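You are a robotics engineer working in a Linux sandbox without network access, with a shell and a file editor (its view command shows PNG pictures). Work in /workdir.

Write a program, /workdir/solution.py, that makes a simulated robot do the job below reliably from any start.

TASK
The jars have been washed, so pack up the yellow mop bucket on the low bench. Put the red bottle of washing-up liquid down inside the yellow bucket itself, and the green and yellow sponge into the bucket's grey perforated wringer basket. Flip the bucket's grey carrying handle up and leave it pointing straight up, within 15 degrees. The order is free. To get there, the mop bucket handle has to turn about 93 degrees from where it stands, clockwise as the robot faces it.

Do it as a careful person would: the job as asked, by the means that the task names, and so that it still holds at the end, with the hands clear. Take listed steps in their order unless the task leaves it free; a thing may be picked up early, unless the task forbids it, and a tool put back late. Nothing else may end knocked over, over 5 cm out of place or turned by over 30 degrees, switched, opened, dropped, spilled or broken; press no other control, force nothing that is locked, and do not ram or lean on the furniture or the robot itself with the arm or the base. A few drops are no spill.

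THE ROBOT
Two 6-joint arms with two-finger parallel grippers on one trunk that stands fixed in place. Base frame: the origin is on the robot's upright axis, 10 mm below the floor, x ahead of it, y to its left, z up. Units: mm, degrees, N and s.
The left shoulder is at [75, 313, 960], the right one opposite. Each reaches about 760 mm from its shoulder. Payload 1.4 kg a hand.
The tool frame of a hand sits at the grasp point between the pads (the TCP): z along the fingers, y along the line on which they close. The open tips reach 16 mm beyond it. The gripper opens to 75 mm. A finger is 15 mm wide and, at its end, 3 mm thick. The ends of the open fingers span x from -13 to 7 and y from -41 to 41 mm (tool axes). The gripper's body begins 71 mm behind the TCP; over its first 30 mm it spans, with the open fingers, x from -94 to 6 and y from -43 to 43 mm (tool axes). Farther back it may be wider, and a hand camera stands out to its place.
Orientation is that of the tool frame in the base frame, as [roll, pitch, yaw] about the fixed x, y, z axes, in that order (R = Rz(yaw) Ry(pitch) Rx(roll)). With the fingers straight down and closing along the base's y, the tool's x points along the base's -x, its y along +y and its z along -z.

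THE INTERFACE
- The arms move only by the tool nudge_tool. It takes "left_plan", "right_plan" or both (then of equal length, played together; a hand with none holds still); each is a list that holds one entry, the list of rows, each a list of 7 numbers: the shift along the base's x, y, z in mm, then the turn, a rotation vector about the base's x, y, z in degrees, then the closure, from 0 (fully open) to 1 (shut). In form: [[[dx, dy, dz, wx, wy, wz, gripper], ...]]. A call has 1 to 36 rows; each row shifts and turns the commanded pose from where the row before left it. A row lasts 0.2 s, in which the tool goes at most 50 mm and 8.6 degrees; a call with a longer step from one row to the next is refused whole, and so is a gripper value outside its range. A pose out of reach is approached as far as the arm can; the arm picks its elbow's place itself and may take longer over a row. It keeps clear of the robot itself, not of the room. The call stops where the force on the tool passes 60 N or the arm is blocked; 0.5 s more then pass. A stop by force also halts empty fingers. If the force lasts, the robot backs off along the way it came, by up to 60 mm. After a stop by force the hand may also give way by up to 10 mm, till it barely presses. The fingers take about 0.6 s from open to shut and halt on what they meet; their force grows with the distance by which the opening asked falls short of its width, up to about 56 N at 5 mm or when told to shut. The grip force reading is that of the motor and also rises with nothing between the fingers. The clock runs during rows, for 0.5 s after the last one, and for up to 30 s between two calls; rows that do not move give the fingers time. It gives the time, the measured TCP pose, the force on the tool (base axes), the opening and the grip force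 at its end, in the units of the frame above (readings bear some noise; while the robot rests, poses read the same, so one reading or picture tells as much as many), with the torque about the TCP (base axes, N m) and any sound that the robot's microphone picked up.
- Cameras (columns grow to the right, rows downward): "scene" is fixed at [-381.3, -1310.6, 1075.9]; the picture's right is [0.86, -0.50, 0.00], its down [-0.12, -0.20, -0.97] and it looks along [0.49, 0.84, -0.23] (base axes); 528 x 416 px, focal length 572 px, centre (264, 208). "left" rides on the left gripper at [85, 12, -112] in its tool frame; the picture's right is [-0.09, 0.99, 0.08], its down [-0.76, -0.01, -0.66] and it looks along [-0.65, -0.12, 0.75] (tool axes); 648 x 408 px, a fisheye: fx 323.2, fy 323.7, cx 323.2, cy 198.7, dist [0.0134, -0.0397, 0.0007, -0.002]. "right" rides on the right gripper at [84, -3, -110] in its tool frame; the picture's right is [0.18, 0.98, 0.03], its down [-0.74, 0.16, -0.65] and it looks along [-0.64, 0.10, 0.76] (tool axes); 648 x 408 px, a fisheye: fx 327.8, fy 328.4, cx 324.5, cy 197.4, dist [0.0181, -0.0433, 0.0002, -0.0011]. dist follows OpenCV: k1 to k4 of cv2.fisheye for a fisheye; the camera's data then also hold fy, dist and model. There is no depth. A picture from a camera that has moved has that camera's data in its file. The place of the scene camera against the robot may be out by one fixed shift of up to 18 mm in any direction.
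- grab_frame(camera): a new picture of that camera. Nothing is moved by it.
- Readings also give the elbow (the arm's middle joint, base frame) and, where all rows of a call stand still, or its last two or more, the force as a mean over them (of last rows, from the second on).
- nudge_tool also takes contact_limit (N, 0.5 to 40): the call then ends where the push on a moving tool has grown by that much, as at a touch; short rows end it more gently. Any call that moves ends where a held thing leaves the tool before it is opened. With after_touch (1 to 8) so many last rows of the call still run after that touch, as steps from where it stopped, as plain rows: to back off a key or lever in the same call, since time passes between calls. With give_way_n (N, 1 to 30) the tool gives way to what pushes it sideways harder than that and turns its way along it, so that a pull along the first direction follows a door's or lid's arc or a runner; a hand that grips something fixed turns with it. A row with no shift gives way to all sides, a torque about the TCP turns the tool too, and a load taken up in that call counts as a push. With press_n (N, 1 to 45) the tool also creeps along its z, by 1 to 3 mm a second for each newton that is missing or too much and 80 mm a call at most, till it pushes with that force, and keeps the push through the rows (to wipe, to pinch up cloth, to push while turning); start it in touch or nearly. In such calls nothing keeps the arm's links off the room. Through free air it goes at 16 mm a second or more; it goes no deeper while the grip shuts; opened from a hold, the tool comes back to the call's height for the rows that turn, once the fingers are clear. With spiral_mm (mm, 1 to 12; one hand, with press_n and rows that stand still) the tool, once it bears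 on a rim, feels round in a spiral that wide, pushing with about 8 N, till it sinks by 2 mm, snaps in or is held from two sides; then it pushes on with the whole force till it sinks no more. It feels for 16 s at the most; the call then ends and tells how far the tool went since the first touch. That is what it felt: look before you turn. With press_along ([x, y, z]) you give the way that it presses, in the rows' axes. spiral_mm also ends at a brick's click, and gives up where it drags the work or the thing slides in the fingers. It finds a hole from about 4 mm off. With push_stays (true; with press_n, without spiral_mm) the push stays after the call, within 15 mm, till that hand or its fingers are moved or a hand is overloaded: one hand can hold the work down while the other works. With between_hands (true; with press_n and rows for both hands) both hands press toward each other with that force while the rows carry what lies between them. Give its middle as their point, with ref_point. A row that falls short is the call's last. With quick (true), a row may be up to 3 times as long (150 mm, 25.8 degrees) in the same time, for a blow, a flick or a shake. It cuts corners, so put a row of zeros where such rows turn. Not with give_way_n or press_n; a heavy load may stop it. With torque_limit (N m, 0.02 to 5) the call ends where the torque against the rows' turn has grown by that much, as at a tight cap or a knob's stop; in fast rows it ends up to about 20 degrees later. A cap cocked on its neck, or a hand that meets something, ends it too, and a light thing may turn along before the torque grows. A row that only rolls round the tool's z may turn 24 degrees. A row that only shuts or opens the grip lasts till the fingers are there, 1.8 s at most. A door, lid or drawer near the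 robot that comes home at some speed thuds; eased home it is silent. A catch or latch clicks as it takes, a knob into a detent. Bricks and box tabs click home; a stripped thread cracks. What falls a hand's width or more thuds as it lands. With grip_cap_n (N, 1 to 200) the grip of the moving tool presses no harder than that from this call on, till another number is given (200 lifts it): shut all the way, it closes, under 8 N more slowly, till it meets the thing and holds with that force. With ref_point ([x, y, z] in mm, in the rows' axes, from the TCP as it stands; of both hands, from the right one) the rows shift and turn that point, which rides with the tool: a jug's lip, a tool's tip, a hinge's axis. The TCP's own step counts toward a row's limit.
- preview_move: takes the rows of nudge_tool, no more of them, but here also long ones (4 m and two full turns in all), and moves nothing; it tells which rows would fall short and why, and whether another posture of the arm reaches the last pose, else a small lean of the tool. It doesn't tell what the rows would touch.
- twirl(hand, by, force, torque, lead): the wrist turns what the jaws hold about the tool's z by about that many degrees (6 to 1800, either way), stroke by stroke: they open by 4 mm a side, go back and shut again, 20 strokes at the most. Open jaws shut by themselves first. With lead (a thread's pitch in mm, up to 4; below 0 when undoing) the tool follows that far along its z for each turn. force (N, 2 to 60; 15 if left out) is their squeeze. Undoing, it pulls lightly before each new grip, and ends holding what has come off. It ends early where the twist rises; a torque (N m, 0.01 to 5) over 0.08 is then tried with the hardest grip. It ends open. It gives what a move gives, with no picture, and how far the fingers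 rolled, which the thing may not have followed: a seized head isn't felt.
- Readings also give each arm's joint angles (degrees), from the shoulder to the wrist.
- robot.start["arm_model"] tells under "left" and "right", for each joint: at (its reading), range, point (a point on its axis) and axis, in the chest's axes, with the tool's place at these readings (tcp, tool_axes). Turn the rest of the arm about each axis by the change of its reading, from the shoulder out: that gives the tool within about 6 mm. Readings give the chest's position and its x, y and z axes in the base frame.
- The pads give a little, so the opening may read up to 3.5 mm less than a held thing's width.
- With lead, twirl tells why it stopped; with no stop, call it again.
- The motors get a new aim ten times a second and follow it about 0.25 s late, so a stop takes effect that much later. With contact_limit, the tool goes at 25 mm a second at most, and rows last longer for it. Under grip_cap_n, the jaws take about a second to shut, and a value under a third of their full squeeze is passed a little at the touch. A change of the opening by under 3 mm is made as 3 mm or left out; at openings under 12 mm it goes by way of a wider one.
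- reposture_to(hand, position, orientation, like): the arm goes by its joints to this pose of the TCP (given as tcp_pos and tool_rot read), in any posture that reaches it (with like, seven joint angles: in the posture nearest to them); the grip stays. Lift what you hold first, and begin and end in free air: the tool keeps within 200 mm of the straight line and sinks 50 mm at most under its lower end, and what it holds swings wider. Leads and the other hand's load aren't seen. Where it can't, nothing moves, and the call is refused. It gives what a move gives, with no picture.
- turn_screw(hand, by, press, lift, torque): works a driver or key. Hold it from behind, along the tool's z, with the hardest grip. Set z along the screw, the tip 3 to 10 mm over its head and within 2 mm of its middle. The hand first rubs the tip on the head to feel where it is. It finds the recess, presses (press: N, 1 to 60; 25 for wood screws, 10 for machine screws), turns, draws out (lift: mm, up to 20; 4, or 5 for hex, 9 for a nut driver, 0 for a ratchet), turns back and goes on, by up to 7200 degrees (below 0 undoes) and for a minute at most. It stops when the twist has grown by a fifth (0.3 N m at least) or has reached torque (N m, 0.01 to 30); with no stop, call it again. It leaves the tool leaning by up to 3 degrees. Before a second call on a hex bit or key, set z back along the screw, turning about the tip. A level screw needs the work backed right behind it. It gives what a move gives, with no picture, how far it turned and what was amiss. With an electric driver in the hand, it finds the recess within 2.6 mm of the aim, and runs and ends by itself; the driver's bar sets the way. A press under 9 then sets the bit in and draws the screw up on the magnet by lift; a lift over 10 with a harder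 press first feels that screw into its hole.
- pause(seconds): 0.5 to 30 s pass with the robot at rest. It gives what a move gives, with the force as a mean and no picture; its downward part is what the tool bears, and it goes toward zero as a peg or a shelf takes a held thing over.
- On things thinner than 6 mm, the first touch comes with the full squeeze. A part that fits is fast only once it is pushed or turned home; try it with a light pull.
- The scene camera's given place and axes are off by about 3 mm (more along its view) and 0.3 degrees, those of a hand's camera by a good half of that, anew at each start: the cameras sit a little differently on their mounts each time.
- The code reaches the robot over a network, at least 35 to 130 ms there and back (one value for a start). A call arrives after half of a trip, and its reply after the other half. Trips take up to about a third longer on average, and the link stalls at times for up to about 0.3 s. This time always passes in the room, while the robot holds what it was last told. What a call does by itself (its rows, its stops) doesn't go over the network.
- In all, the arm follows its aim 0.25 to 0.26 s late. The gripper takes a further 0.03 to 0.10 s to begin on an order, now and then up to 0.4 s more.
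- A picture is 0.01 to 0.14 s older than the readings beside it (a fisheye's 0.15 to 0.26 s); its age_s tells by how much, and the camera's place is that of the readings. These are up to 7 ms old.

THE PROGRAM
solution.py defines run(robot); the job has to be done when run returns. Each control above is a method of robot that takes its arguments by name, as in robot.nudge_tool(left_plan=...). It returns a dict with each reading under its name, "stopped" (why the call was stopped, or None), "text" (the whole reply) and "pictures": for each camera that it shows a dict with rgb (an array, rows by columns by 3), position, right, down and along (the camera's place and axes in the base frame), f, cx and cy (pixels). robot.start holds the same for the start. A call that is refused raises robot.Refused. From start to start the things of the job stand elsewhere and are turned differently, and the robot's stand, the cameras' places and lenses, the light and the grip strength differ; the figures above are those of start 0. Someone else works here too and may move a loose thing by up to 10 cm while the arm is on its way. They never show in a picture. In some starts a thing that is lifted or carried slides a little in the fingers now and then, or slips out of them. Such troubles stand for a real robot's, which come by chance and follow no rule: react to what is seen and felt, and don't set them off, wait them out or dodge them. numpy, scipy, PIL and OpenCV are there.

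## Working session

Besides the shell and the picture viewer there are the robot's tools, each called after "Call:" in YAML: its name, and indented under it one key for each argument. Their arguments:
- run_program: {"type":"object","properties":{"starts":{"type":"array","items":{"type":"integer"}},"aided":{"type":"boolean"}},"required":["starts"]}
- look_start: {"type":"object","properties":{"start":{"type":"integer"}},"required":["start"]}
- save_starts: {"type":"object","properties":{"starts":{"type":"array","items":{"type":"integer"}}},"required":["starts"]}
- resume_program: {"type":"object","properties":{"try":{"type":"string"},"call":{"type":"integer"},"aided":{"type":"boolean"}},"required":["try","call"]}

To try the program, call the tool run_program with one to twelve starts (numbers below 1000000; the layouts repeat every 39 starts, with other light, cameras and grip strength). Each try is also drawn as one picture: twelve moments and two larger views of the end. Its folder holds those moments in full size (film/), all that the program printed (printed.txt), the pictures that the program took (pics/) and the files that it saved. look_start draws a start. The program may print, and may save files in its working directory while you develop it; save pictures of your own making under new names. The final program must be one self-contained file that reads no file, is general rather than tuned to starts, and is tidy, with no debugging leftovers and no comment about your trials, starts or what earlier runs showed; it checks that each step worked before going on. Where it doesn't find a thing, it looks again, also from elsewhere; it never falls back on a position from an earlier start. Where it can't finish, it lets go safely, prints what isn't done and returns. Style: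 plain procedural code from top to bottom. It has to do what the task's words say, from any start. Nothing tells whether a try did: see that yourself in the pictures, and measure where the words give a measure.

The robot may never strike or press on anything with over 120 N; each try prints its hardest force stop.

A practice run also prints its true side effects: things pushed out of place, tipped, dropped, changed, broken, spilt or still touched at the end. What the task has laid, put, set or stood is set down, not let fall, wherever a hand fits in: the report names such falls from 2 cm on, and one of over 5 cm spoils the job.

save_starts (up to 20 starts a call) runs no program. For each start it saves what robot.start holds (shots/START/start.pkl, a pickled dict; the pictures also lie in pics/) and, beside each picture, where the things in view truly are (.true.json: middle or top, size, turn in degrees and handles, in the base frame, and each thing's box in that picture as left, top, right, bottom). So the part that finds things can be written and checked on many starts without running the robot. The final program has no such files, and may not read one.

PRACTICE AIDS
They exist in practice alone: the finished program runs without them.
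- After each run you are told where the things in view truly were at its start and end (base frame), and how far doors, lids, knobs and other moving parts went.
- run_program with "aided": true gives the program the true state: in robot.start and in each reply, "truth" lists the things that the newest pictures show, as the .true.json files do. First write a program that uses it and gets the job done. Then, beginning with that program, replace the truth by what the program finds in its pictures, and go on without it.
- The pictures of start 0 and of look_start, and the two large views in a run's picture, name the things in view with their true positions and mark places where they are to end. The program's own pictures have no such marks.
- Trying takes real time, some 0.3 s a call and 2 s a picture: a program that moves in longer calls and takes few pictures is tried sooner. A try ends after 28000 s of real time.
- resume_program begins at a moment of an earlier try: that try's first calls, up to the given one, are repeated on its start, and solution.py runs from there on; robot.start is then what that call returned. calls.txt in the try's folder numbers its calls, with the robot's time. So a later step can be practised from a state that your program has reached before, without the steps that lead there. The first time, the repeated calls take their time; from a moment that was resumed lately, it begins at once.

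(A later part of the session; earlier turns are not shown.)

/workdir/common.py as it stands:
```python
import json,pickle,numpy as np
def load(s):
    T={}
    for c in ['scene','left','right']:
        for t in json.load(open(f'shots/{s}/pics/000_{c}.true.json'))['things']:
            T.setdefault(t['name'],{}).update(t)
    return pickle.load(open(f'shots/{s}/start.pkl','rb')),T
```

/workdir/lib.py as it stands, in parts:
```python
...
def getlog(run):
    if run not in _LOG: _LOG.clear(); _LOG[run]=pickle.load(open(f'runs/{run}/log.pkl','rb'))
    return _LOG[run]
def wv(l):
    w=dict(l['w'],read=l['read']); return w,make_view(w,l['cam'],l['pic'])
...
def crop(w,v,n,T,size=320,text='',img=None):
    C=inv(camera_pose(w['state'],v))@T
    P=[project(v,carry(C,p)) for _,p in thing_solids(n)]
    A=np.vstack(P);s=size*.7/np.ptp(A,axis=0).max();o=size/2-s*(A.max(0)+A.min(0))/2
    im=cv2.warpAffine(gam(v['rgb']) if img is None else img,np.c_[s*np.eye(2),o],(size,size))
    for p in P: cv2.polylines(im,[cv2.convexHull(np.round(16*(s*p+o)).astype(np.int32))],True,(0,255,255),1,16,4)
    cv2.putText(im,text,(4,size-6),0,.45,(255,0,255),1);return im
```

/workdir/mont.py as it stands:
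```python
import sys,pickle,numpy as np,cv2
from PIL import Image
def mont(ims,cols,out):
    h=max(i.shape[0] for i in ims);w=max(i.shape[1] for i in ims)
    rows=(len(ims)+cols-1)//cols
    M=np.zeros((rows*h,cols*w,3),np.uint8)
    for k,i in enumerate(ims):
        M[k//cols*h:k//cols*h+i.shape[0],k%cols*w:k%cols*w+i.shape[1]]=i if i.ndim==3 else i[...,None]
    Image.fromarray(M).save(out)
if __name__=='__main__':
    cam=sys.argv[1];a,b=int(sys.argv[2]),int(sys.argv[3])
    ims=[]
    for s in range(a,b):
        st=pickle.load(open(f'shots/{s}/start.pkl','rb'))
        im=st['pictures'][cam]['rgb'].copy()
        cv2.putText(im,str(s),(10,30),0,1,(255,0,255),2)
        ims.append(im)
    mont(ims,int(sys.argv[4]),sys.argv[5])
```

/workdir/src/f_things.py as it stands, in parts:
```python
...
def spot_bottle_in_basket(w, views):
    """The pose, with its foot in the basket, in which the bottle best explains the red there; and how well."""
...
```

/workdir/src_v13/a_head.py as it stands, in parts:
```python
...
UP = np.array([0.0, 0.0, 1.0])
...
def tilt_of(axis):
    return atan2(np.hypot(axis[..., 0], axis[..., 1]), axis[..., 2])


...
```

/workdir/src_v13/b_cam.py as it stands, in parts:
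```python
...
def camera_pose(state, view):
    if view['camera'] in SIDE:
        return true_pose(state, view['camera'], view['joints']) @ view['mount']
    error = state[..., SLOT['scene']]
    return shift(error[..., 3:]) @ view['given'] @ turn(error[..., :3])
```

View /workdir/runs/091_start12/film.png

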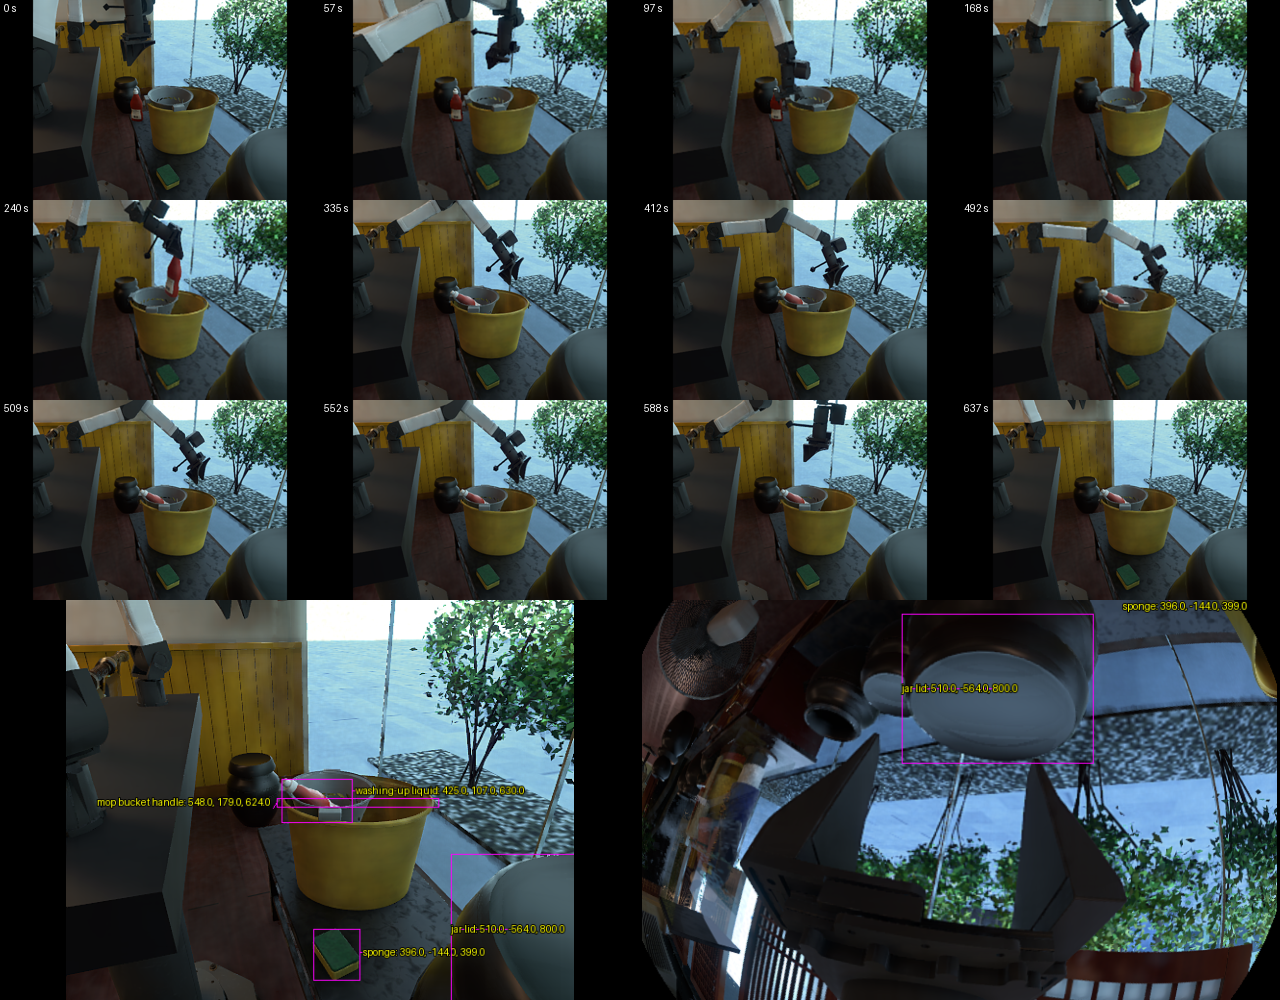

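```bash
cd /workdir && export OMP_NUM_THREADS=1 OPENBLAS_NUM_THREADS=1 && cat > t111.py <<'E'
from lib import *
rows=[]
for run,i in (('091_start16',20),('091_start12',29),('091_start12',39)):
    L=getlog(run);w=wv(L[i+1])[0];V=[wv(l)[1] for l in L[i-2:i+1]]
    T,m=spot_bottle_in_basket(w,V);t=L[i]['truth']['washing-up liquid']
    print(m,T[:3,3]-t['centre'],tilt_of(T[:3,2]),t['tilt'],[camera_pose(w['state'],v)[:3,3].round() for v in V], w['state'][:3]-L[i]['truth']['mop bucket handle']['pivot']+246*UP)
    rows.append(np.hstack([crop(w,v,'bottle',T,260) for v in V]+[crop(w,V[1],'bottle',T,260,img=np.dstack([(V[1]['bottle']>.3).astype(np.uint8)*200]*3))]))
cv2.imwrite('v_cmp.png',np.vstack(rows)[...,::-1])
E
python3 t111.py
```

```text
0.8190124758390441 [ 5.63  4.7  -9.06] 50.95576845271129 49 [array([372., 114., 966.]), array([421., 179., 930.]), array([321.,  31., 948.])] [ 2.77  0.41 -1.17]
0.8496427304515279 [ 4.36 -2.2  -6.62] 32.67132564853942 30 [array([375., 127., 977.]), array([424., 194., 941.]), array([330.,  43., 959.])] [ 0.31 -2.4  -1.35]
0.8595131473188655 [-0.85 -0.9  -4.65] 49.06108545965246 49 [array([334., 150., 983.]), array([410., 206., 945.]), array([307.,  40., 960.])] [-1.74 -2.63 -0.92]
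```

View /workdir/v_cmp.png

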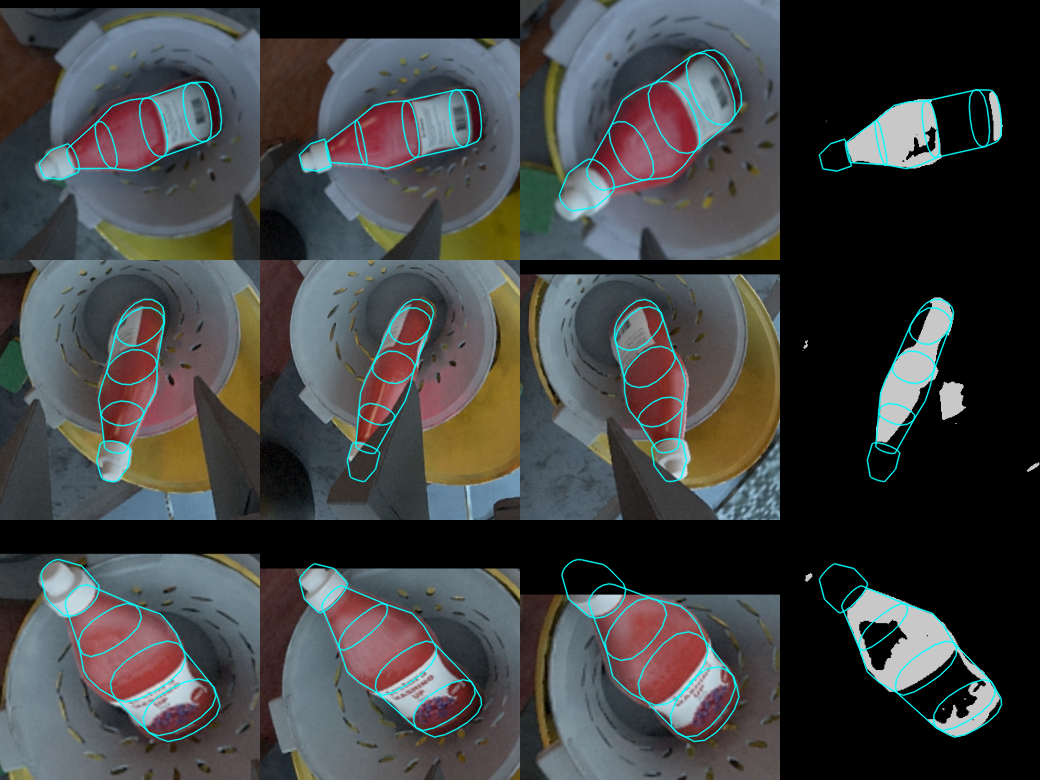

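```bash
cd /workdir && ls src src_v13 && wc -l src/*.py && cat mk.sh && cat dev_basket.py && cat ed.py
```

```text
src:
a_head.py
b_cam.py
c_bucket.py
e_room.py
f_things.py
g_move.py
h_plan.py
i_steps.py

src_v13:
a_head.py
b_cam.py
c_bucket.py
e_room.py
f_things.py
g_move.py
h_plan.py
i_steps.py
  141 src/a_head.py
  121 src/b_cam.py
  168 src/c_bucket.py
  108 src/e_room.py
  272 src/f_things.py
  203 src/g_move.py
  249 src/h_plan.py
  482 src/i_steps.py
 1744 total
cat src/*.py $1 dev.py > solution.py

_put_in=put_in
def put_in(robot,w,hand,name):
    if name=='bottle' and not _M.get('dropped'):
        _M['dropped']=1;a=(w["state"][0]*977)%360
        way,_=plan_place(w,hand,name);T=bucket_pose(w['state'])@way[-1]
        T=shift(in_basket(w,112+160)+62*vec(cos(a),sin(a),0)-(T@w['held'])[:3,3])@T
        travel(robot,w,hand,reachable(w,hand,T));settle(robot,w,hand);w['touching']=True
        set_grip(robot,w,hand,OPEN);relax(robot,w,hand,0.0);robot.pause(seconds=2)
        raise RuntimeError('test drop')
    _put_in(robot,w,hand,name)
_attempt=attempt
def attempt(robot,w,step,*a):
    if step is raise_handle or (a and isinstance(a[0],str) and a[0]!='bottle'): return True
    return _attempt(robot,w,step,*a)

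import glob
def sub(a,b):
    hits=[f for f in glob.glob('src/*.py') if a in open(f).read()]
    assert len(hits)==1 and open(hits[0]).read().count(a)==1,(hits,a)
    s=open(hits[0]).read(); open(hits[0],'w').write(s.replace(a,b))
def func(name,new):
    f,=[f for f in glob.glob('src/*.py') if f'\ndef {name}(' in open(f).read()]
    s=open(f).read(); i=s.index(f'\ndef {name}(')+1; j=s.find('\n\n\n',i); j=len(s.rstrip('\n')) if j<0 else j
    open(f,'w').write(s[:i]+new.strip('\n')+s[j:] if new else s[:i]+s[j+3:])
```

```bash
cd /workdir && cat src/a_head.py src/b_cam.py src/c_bucket.py
```

```text
"""Packs the mop bucket: bottle into the bucket, sponge into the wringer basket, handle upright.

Lengths are in mm and angles in degrees; a pose is a 4 x 4 matrix. The dict `w` holds all that is known about
the robot and the room. The bucket's frame lies on the bench under its middle, with x toward the basket.
"""
from contextlib import suppress

import cv2
import numpy as np
from scipy.ndimage import map_coordinates
from scipy.spatial.transform import Rotation

UP = np.array([0.0, 0.0, 1.0])

# The arms. Joints: azimuth, shoulder, elbow, wrist pitch, wrist yaw, roll.
SIDE = {'left': 1.0, 'right': -1.0}
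ARM_BASE = {hand: np.array([60.0, 300.0 * side, 960.0]) for hand, side in SIDE.items()}
SHOULDER, UPPER_ARM, FOREARM, WRIST, TOOL_Z, TOOL_X, ELBOW_BEND = 20.0, 264.0, 252.2, 74.0, 166.5, 44.0, 13.76
JOINT_MIN = np.array([-140.0, -80.0, 25.0, -88.0, 10.0, -118.0])
JOINT_MAX = np.array([140.0, 117.9, 170.0, 88.0, 170.0, 118.0])
STIFFNESS = np.array([80.0, 80.0, 80.0, 10.0, 10.0, 10.0])  # N m / rad
FRICTION = np.array([0.15, 0.85, 0.45, 0.4, 0.3, 0.25])  # how far a joint stays behind its order
FLEX = np.array([0, -0.49, 1, -0.51, 0, 0])  # bends a stretched arm's elbow and leaves its hand in place
PARK = {hand: np.array([35.0 * side, -10, 95, 70, 90, 0]) for hand, side in SIDE.items()}
OPEN = 75.0
MOST_DRAWN = 120.0  # how far the bucket may be drawn near for a while

# The bucket: half-axes and heights of its rings.
RIM, FOOT, WALL_TOP = (184.5, 135.8, 261.5), (153.7, 112.7, 4.0), (178.0, 131.4, 258.0)
BASKET_X, BASKET_RIM, BASKET_FLOOR = 64.5, (107.5, 107.5, 290.5), (64.0, 64.0, 157.0)
HANDLE, HANDLE_BAR, HINGE_Z, HANDLE_DOWN = (194.5, 143.0, 0.0), (8.7, 4.3), 246.0, 93.0

# The bottle's rings from foot to nozzle, and the big jar's radius over its height.
BOTTLE = [(36, 22, 0), (38.5, 23.5, 20), (35, 23, 90), (38, 24.5, 112), (37.5, 24, 130), (26, 19, 153), (11, 11, 193),
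          (15.4, 15.4, 193), (15.4, 15.4, 210), (8, 8, 225)]
JAR = [0, 80, 170, 240, 300, 345, 385, 420, 444], [115, 150, 175, 182, 172, 148, 152, 145, 122]
CAP, NOZZLE = 90.0, 116.0  # the heights over the bottle's middle at which the fingers hold its cap or its nozzle
LABEL = 0.25  # the share of red in the bottle's label
RELEASE = {'bottle': 44.0, 'sponge': 74.0}  # openings that let go

# The colour maps in which the loose things show, each with the least value and the least contrast.
SHADES = {'bottle': [('bottle', 0.3, 0.2), ('bottle', 0.45, 0.17)],
          'sponge': [('sponge', 0.1, 0.07), ('sponge', 0.22, 0.09), ('yellow', 0.4, 0.35)]}

# The ways in which they can rest: how far they are tipped, and the heights of their middle and their coloured part.
RESTS = {'bottle': [((0, 0, 0), 112, 150), ((90, 0, 0), 25, 25)],
         'sponge': [((0, 0, 0), 16, 30), ((90, 0, 0), 30, 30), ((180, 0, 0), 15, 20), ((0, 90, 0), 45, 45)]}


# ---------------------------------------------------------------- poses and kinematics

def unit(v):
    v = np.asarray(v, float)
    return v / (np.linalg.norm(v, axis=-1, keepdims=True) + 1e-12)


def sin(a):
    return np.sin(np.radians(a))


def cos(a):
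    return np.cos(np.radians(a))


def atan2(y, x):
    return np.degrees(np.arctan2(y, x))


def tilt_of(axis):
    return atan2(np.hypot(axis[..., 0], axis[..., 1]), axis[..., 2])


def vec(x, y, z):
    return np.stack(np.broadcast_arrays(x, y, z), -1).astype(float)


def pose(axes=np.eye(3), place=(0, 0, 0)):
    place = np.asarray(place, float)
    T = np.zeros(np.broadcast_shapes(axes.shape[:-2], place.shape[:-1]) + (4, 4))
    T[..., :3, :3], T[..., :3, 3], T[..., 3, 3] = axes, place, 1
    return T


def shift(place):
    return pose(place=place)


BACK = shift([0, 0, -50])  # from a grasp to where the fingers are clear


def turn(rotvec):
    rotvec = np.array(rotvec, float)
    axes = Rotation.from_rotvec(rotvec.reshape(-1, 3), degrees=True).as_matrix()
    return pose(axes.reshape(rotvec.shape + (3,)))


def turn_between(A, B):
    return Rotation.from_matrix(B[..., :3, :3] @ np.swapaxes(A[..., :3, :3], -1, -2)).as_rotvec(degrees=True)


def inv(T):
    axes = np.swapaxes(T[..., :3, :3], -1, -2)
    return pose(axes, -(axes @ T[..., :3, 3:])[..., 0])


def carry(T, points):
    """Points (n x 3) given in the frame T, in the frame that T is given in."""
    return points @ np.swapaxes(T[..., :3, :3], -1, -2) + T[..., None, :3, 3]


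def arm_shape(hand, q):
    """The tool's pose, and the elbow, the wrist's two joints and its motor."""
    out, across = vec(cos(q[..., 0]), sin(q[..., 0]), 0), vec(-sin(q[..., 0]), cos(q[..., 0]), 0)
    shoulder, elbow, pitch, yaw, roll = (q[..., i:i + 1] for i in range(1, 6))
    upper, fore, link, x0 = (sin(a) * out + cos(a) * UP for a in (
        shoulder, shoulder + elbow - ELBOW_BEND, shoulder + elbow + pitch, shoulder + elbow + pitch + 90))
    at_elbow = ARM_BASE[hand] + SHOULDER * out + UPPER_ARM * upper
    at_pitch = at_elbow + FOREARM * fore
    at_yaw = at_pitch + WRIST * link
    z = sin(yaw) * link + cos(yaw) * across
    x = cos(roll) * x0 + sin(roll) * np.cross(z, x0)
    tool = pose(np.stack([x, np.cross(z, x), z], -1), at_yaw + TOOL_Z * z + TOOL_X * x)
    return tool, (at_elbow, at_pitch, at_yaw, at_yaw - 58 * x0)


def arm_joints(hand, T):
    """Joint angles for a tool pose. Beyond reach the elbow's angle goes on falling, below its range."""
    x, z = T[..., :3, 0], T[..., :3, 2]
    wrist = T[..., :3, 3] - TOOL_Z * z - TOOL_X * x - ARM_BASE[hand]
    azimuth = atan2(wrist[..., 1], wrist[..., 0])
    out, across = vec(cos(azimuth), sin(azimuth), 0), vec(-sin(azimuth), cos(azimuth), 0)
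    yaw = np.degrees(np.arccos(np.clip((z * across).sum(-1), -1, 1)))
    link = atan2((z * out).sum(-1), z[..., 2]) % 360
    r, h = (wrist * out).sum(-1) - SHOULDER - WRIST * sin(link), wrist[..., 2] - WRIST * cos(link)
    c = (r * r + h * h - UPPER_ARM ** 2 - FOREARM ** 2) / (2 * UPPER_ARM * FOREARM)
    bend = np.degrees(np.arccos(np.clip(c, -1, 1)))
    shoulder = atan2(r, h) - atan2(FOREARM * sin(bend), UPPER_ARM + FOREARM * cos(bend))
    x0 = vec(cos(link) * cos(azimuth), cos(link) * sin(azimuth), -sin(link))
    roll = atan2((x * np.cross(z, x0)).sum(-1), (x * x0).sum(-1))
    elbow = bend + ELBOW_BEND
    return np.stack([azimuth, shoulder, elbow - 100 * np.maximum(c - 1, 0), link - shoulder - elbow, yaw, roll], -1)


# ---------------------------------------------------------------- what is truly where
# One Kalman filter holds the bucket's place and turn, the scene camera's error, and for each arm the errors of
# its six joint readings and a shift. Every picture of the bucket improves all of them.

SLOT = {'bucket': np.arange(0, 4), 'scene': np.arange(4, 10), 'left': np.arange(10, 19), 'right': np.arange(19, 28)}
DRIFT = {'scene': np.zeros(6), 'left': np.r_[[0.12] * 3, [0.3] * 3, [0.7] * 3]}
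DRIFT['right'] = DRIFT['left']


def first_covariance():
    """Joint errors turn a hand by degrees, yet they largely cancel in the place of its fingertips."""
    cov = np.diag(np.r_[100, 100, 30, 30, [0.3] * 3, [8] * 3, ([2.5] * 6 + [3] * 3) * 2] ** 2.0)
    q = np.array([0.0, 45, 90, 35, 90, 0])
    lever = (arm_shape('left', q + np.eye(6))[0] - arm_shape('left', q)[0])[:, :3, 3] / [4, 7, 4]
    for hand in SIDE:
        joints = np.ix_(SLOT[hand][:6], SLOT[hand][:6])
        cov[joints] = np.linalg.inv(np.linalg.inv(cov[joints]) + lever @ lever.T)
    return cov


def bucket_pose(state):
    return shift(state[..., :3]) @ turn(vec(0, 0, state[..., 3]))


def read_pose(w, hand):
    axes = Rotation.from_euler('xyz', w['read'][hand + '_tool_rot'], degrees=True).as_matrix()
    return pose(axes, w['read'][hand + '_tcp_pos'])


def true_pose(state, hand, q):
    """Where the tool truly is when its joints read q."""
    error = state[..., SLOT[hand]]
    return shift(error[..., 6:]) @ arm_shape(hand, q + error[..., :6])[0]


def joints_for(w, hand, T):
    """What the joints have to read for the tool to be truly at T, and the degrees they then have to spare."""
    error = w['state'][SLOT[hand]]
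    true = arm_joints(hand, shift(-error[6:]) @ T)
    q = true - error[:6]
    return q, np.minimum(np.minimum(q - JOINT_MIN, JOINT_MAX - q).min(-1), true[..., 2] - JOINT_MIN[2])


def joints_now(w, hand):
    return arm_joints(hand, read_pose(w, hand))


def tool_pose(w, hand):
    return true_pose(w['state'], hand, joints_now(w, hand))


# ---------------------------------------------------------------- pictures

def project(view, points):
    """Pixels of points given in the camera's frame."""
    r = np.hypot(points[..., 0], points[..., 1]) + 1e-9
    if view.get('model') == 'fisheye':
        t = np.minimum(np.arctan2(r, points[..., 2]), 1.45)
        scale = t * np.polyval([*view['dist'][::-1], 1], t * t) / r
    else:
        scale = 1 / np.maximum(points[..., 2], 1)
    return points[..., :2] * scale[..., None] * [view['f'], view.get('fy', view['f'])] + [view['cx'], view['cy']]


def sight(view, pixels):
    """Directions, in the camera's frame, in which pixels look."""
    xy = (np.asarray(pixels, float) - [view['cx'], view['cy']]) / [view['f'], view.get('fy', view['f'])]
    d = np.linalg.norm(xy, axis=-1) + 1e-9
    if view.get('model') == 'fisheye':
        t = np.linspace(0, 1.45, 400)
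        off_axis = np.interp(d, t * np.polyval([*view['dist'][::-1], 1], t * t), t)
        return unit(vec(xy[..., 0], xy[..., 1], d / np.tan(off_axis)))
    return unit(vec(xy[..., 0], xy[..., 1], 1))


def sample(image, pixels, order=1):
    return map_coordinates(image, [pixels[..., 1], pixels[..., 0]], order=order)


def outline(view, solids):
    """The pixels covered by convex solids, each given by points in the camera's frame."""
    mask = np.zeros(view['rgb'].shape[:2], np.uint8)
    for points in solids:
        cv2.fillConvexPoly(mask, cv2.convexHull(np.round(project(view, points) * 16).astype(np.int32)), 1, 8, 4)
    return mask


def make_view(w, camera, picture):
    """A picture with its camera's data, its colour maps and the part of it that the gripper leaves free."""
    view = dict(picture, camera=camera)
    u, _, v = np.linalg.svd(np.column_stack([picture['right'], picture['down'], picture['along']]))
    view['given'] = pose(u @ v, picture['position'])
    free = np.ones(view['rgb'].shape[:2], np.uint8)
    if camera in SIDE:
        view['joints'] = joints_now(w, camera)
        view['mount'] = w['mount'][camera] = inv(read_pose(w, camera)) @ view['given']
        finger = np.array([[-9, -1, 17], [8, -1, 15], [8, 3, 15], [9, -1, -68], [9, 25, -68], [9, 24, -52],
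                           [-96, -1, -68], [-96, -1, -55]]) + [0, w['read'][camera + '_width'] / 2, 0]
        body = vec(*np.meshgrid([-60, 9], np.linspace(-62, 62, 7), [-63, -120])).reshape(-1, 3)
        free -= outline(view, [carry(inv(view['mount']), part) for part in (finger, finger * [1, -1, 1], body)])
        rows, columns = np.indices(free.shape)
        free[np.hypot(columns - view['cx'], rows - view['cy']) > 1.02 * view['f']] = 0
    view['free'] = cv2.erode(free, np.ones((7, 7), np.uint8), borderValue=0).astype(np.float32)
    r, g, b = cv2.split(cv2.GaussianBlur(view['rgb'].astype(np.float32), (0, 0), 0.6))
    yellow = np.minimum(r, 1.3 * g) - b - 2 * np.maximum(0, g - 1.15 * r) - np.maximum(0, r - 1.5 * g)
    view['yellow'] = np.clip(yellow / (np.maximum(r, g) + 12) / 0.6, 0, 1)
    view['chroma'] = (r ** 1.5 + g ** 1.5) / 2 - b ** 1.5
    r, g, b = cv2.split(cv2.GaussianBlur(view['rgb'].astype(np.float32), (0, 0), 1.0))
    view['bottle'] = (r - np.maximum(g, b)) / (r + 30)
    view['sponge'] = (g - np.maximum(r, 0.35 * r + 0.65 * b)) / (g + 20)
    view['light'] = np.log(r + g + b + 20)
    return view


def camera_pose(state, view):
    if view['camera'] in SIDE:
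        return true_pose(state, view['camera'], view['joints']) @ view['mount']
    error = state[..., SLOT['scene']]
    return shift(error[..., 3:]) @ view['given'] @ turn(error[..., :3])


# ---------------------------------------------------------------- seeing the bucket

REACHES = 36, 26, 18, 13, 9, 5, 3, 3  # how many pixels away an edge is sought, round by round


def ring(size, angles, x=0.0):
    return vec(x + size[0] * cos(angles), size[1] * sin(angles), size[2])


def handle_frame(angle):
    """The handle's frame in the bucket's, at an angle from upright. The bow lies toward its -y."""
    return shift(HINGE_Z * UP) @ turn(vec(np.asarray(angle) - 90, 0, 0))


def bucket_tubes(angle):
    """Rim, foot, basket rim and handle, as (frame, centre line, half-width, half-height)."""
    return [(pose(), ring(RIM, np.linspace(0, 360, 121)), 3.6, 7.9),
            (pose(), ring(FOOT, np.linspace(0, 360, 61)), 4.0, 4.0),
            (pose(), ring(BASKET_RIM, np.linspace(0, 360, 73), BASKET_X), 4.0, 1.0),
            (handle_frame(angle), ring(HANDLE, np.linspace(180, 360, 61)), *HANDLE_BAR)]


def draw_bucket(view, in_camera, angle):
    """Which part shows in each pixel: 1 rim, 2 wall, 3 basket rim, 4 handle, 5 the rest of the basket."""
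    around = np.linspace(0, 360, 49)
    wall = np.linspace(np.add(FOOT, [4, 4, -2]), WALL_TOP, 7)
    basket = np.linspace(BASKET_FLOOR, np.add(BASKET_RIM, -3), 4)
    parts = [(2, [ring(size, around) for size in [(0, 0, 0), *wall]]),
             (5, [ring(size, around, BASKET_X) for size in [(0, 0, BASKET_FLOOR[2]), *basket]])]
    for direction in (-90, 0, 90):
        clip = vec([[108], [130], [130], [108]], [-25, 25], [[290], [290], [262], [262]])
        parts.append((5, carry(shift([BASKET_X, 0, 0]) @ turn(direction * UP), clip)))
    for label, (frame, line, width, height) in enumerate(bucket_tubes(angle), 1):
        side = np.cross(unit(np.gradient(line, axis=0)), UP)
        parts.append((label, [carry(frame, line + width * cos(a) * side + 1.1 * height * sin(a) * UP)[::2]
                              for a in range(0, 361, 60)]))
    quads, labels = [], []
    for label, grid in parts:
        grid = np.array(grid)
        quads.extend(np.stack([grid[:-1, :-1], grid[:-1, 1:], grid[1:, 1:], grid[1:, :-1]], 2).reshape(-1, 4, 3))
        labels.extend([label] * (len(quads) - len(labels)))
    quads = carry(in_camera, np.array(quads))
    corners = np.round(project(view, quads) * 16).astype(np.int32)
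    image = np.zeros(view['free'].shape, np.uint8)
    for i in np.argsort(-np.linalg.norm(quads.mean(1), axis=1)):
        cv2.fillConvexPoly(image, corners[i], labels[i], 8, 4)
    return image


def bucket_contours(eye, angle):
    """Points on the contours seen from `eye`, their outward normals and their parts' labels."""
    found = []
    for label, (frame, line, width, height) in enumerate(bucket_tubes(angle), 1):
        line, up = carry(frame, line), frame[:3, 2]
        along = unit(np.gradient(line, axis=0))
        side, normal = np.cross(along, up), unit(np.cross(along, line - eye))
        a, b = width * (normal * side).sum(1, keepdims=True), height * (normal * up).sum(1, keepdims=True)
        offset = (width * a * side + height * b * up) / np.hypot(a, b)
        found += [(line + s * offset, s * normal, np.full(len(line), label)) for s in (1, -1)]
    low, high = ring(np.add(FOOT, [4, 4, 0]), np.arange(361)), ring(WALL_TOP, np.arange(361))
    normal = unit(np.cross(np.gradient(low + high, axis=0), high - low))
    for i in np.nonzero(np.diff((normal * ((low + high) / 2 - eye)).sum(1) > 0))[0]:
        found.append((np.linspace(low[i], high[i], 18)[1:15], np.tile(normal[i], (14, 1)), np.full(14, 2)))
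    return [np.concatenate(column) for column in zip(*found)]


def match_edges(view, in_camera, angle, reach):
    """For the contour points with yellow on just one side: the nearest such edge within `reach` pixels."""
    points, normals, labels = bucket_contours(inv(in_camera)[:3, 3], angle)
    drawn = draw_bucket(view, in_camera, angle)
    pixels = project(view, carry(in_camera, points))
    across = unit(project(view, carry(in_camera, points + normals)) - pixels)
    inner, outer, beyond = (sample(drawn, pixels + d * across, 0) for d in (-1.2, 2.2, 4))
    is_yellow = np.array([False, True, True, False, False, False])
    keep = (inner == labels) & (is_yellow[outer] != is_yellow[labels]) & (is_yellow[beyond] == is_yellow[outer])
    keep &= sample(view['free'], pixels, 0) > 0
    across[is_yellow[labels]] *= -1
    points, pixels, across = points[keep], pixels[keep], across[keep]
    steps, taps = np.arange(-reach - 1.5, reach + 1.6, 0.25), np.arange(-6, 7)
    kernel = taps * np.exp(-taps ** 2 / 18) / 8.1
    scan = pixels[:, None] + steps[:, None] * across[:, None]
    coarse, fine = (np.lib.stride_tricks.sliding_window_view(sample(view[key], scan), 13, axis=1) @ kernel
                    for key in ('yellow', 'chroma'))
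    steps = steps[6:-6]
    best = (coarse * np.exp(-0.5 * (steps / reach) ** 2)).argmax(1)
    strong = coarse[np.arange(len(best)), best] > 0.1
    best = np.where(abs(steps - steps[best, None]) <= 2.5, fine, -np.inf).argmax(1)
    return points[strong], (pixels + steps[best, None] * across)[strong], across[strong], len(points)


def fit_bucket(view, state, cov, angle, reaches):
    """One update of the filter. Gives the new state and covariance, and how well the picture bears them out."""
    used = np.r_[SLOT['bucket'], SLOT[view['camera']]]
    nudges = np.vstack([np.zeros(len(state)), 1e-3 * np.eye(len(state))[used]])
    prior, new = np.linalg.inv(cov), state.copy()
    for reach in reaches:
        in_camera = inv(camera_pose(new, view)) @ bucket_pose(new)
        points, edges, across, expected = match_edges(view, in_camera, angle, reach)
        distance = np.linalg.norm(carry(in_camera, points), axis=1)
        scale = np.maximum(max(reach / 4, 0.7), 0.55 * view['f'] / distance)
        for _ in range(4):
            in_camera = inv(camera_pose(new + nudges, view)) @ bucket_pose(new + nudges)
            miss = ((project(view, carry(in_camera, points)) - edges) * across).sum(-1)
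            slope = np.zeros((len(state), len(points)))
            slope[used] = (miss[1:] - miss[0]) / 1e-3
            weight = 0.25 / (scale ** 2 + miss[0] ** 2)
            information = prior + (slope * weight) @ slope.T
            new -= np.linalg.solve(information, slope @ (weight * miss[0]) + prior @ (new - state))
    hits = int((abs(miss[0]) < 1.6 * scale).sum())
    return {'state': new, 'cov': np.linalg.inv(information), 'hits': hits, 'share': hits / max(expected, 1),
            'expected': expected, 'surprise': (new - state) @ prior @ (new - state)}


def guess_buckets(view, state):
    """The few places and turns of the bucket that best explain the yellow in a picture."""
    grid = np.stack(np.meshgrid(np.arange(200, 800, 18), np.arange(-400, 620, 18), [state[2]],
                                np.arange(0, 360, 20)), -1).reshape(-1, 4).astype(float)
    inside = np.vstack([ring((170, 122, 262), np.linspace(95, 265, 9)), ring((125, 95, 262), [135, 180, 225]),
                        ring((135, 95, 30), np.arange(0, 360, 72))])
    basket = ring((75, 75, 290), np.arange(0, 360, 60), BASKET_X)
    around = ring((210, 160, 285), np.arange(0, 360, 30))
    in_camera, score = inv(camera_pose(state, view)) @ bucket_pose(grid), 0
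    evidence = cv2.GaussianBlur((np.clip(3 * view['yellow'] - 1, 0, 1) - 0.4) * view['free'], (0, 0), 2)
    for points, weight in ((inside, 1.3), (basket, -0.6), (around, -0.7)):
        score = score + weight * sample(evidence, project(view, carry(in_camera, points)), 0).mean(1)
    guesses = []
    for _ in range(3):
        guesses.append(grid[score.argmax()])
        apart = grid - guesses[-1]
        score[(np.hypot(apart[:, 0], apart[:, 1]) < 80) & (cos(apart[:, 3]) > 0.7)] = -np.inf
    return guesses


def search_bucket(w, views):
    """Finds the bucket anew, wherever it stands, as the guess that all the views bear out best."""
    best = (0, None)
    for first in views:
        for guess in [w['state'][:4], *guess_buckets(first, w['state'])]:
            fit = {'state': np.r_[guess, w['state'][4:]], 'cov': w['cov'].copy()}
            fit['cov'][:4, :4] += np.diag([60.0, 60, 0, 25]) ** 2
            merit = 0
            for view in sorted(views, key=lambda v: v is not first):
                better = fit_bucket(view, fit['state'], fit['cov'], w['handle'], REACHES)
                if better['hits'] >= 30 and better['share'] > 0.5:
                    fit, merit = better, merit + better['hits'] * better['share'] - better['surprise']
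                elif view is first:
                    break
            best = max(best, (merit, fit), key=lambda entry: entry[0])
    if best[0] < 50:
        return False
    w['state'], w['cov'] = best[1]['state'], best[1]['cov']
    return True


def track_bucket(w, view):
    """Updates the filter from a view. Gives True, False if the view contradicts it, None if it shows too little."""
    drift = np.zeros(len(w['state']))
    drift[SLOT['bucket']], drift[SLOT[view['camera']]] = (0.7, 0.7, 0, 0.15), DRIFT[view['camera']]
    tight, loose = (fit_bucket(view, w['state'], w['cov'] + np.diag(slack * drift) ** 2, w['handle'], reaches)
                    for slack, reaches in ((1, REACHES[3:]), (5, REACHES)))
    fit = loose if loose['hits'] > 1.15 * tight['hits'] + 3 else tight
    view['share'] = fit['share']
    if fit['hits'] >= 25 and fit['share'] > 0.5 and fit['surprise'] < max(30, 0.6 * fit['hits'] * fit['share']):
        w['state'], w['cov'] = fit['state'], fit['cov']
        return True
    return None if tight['expected'] < 45 else False
```

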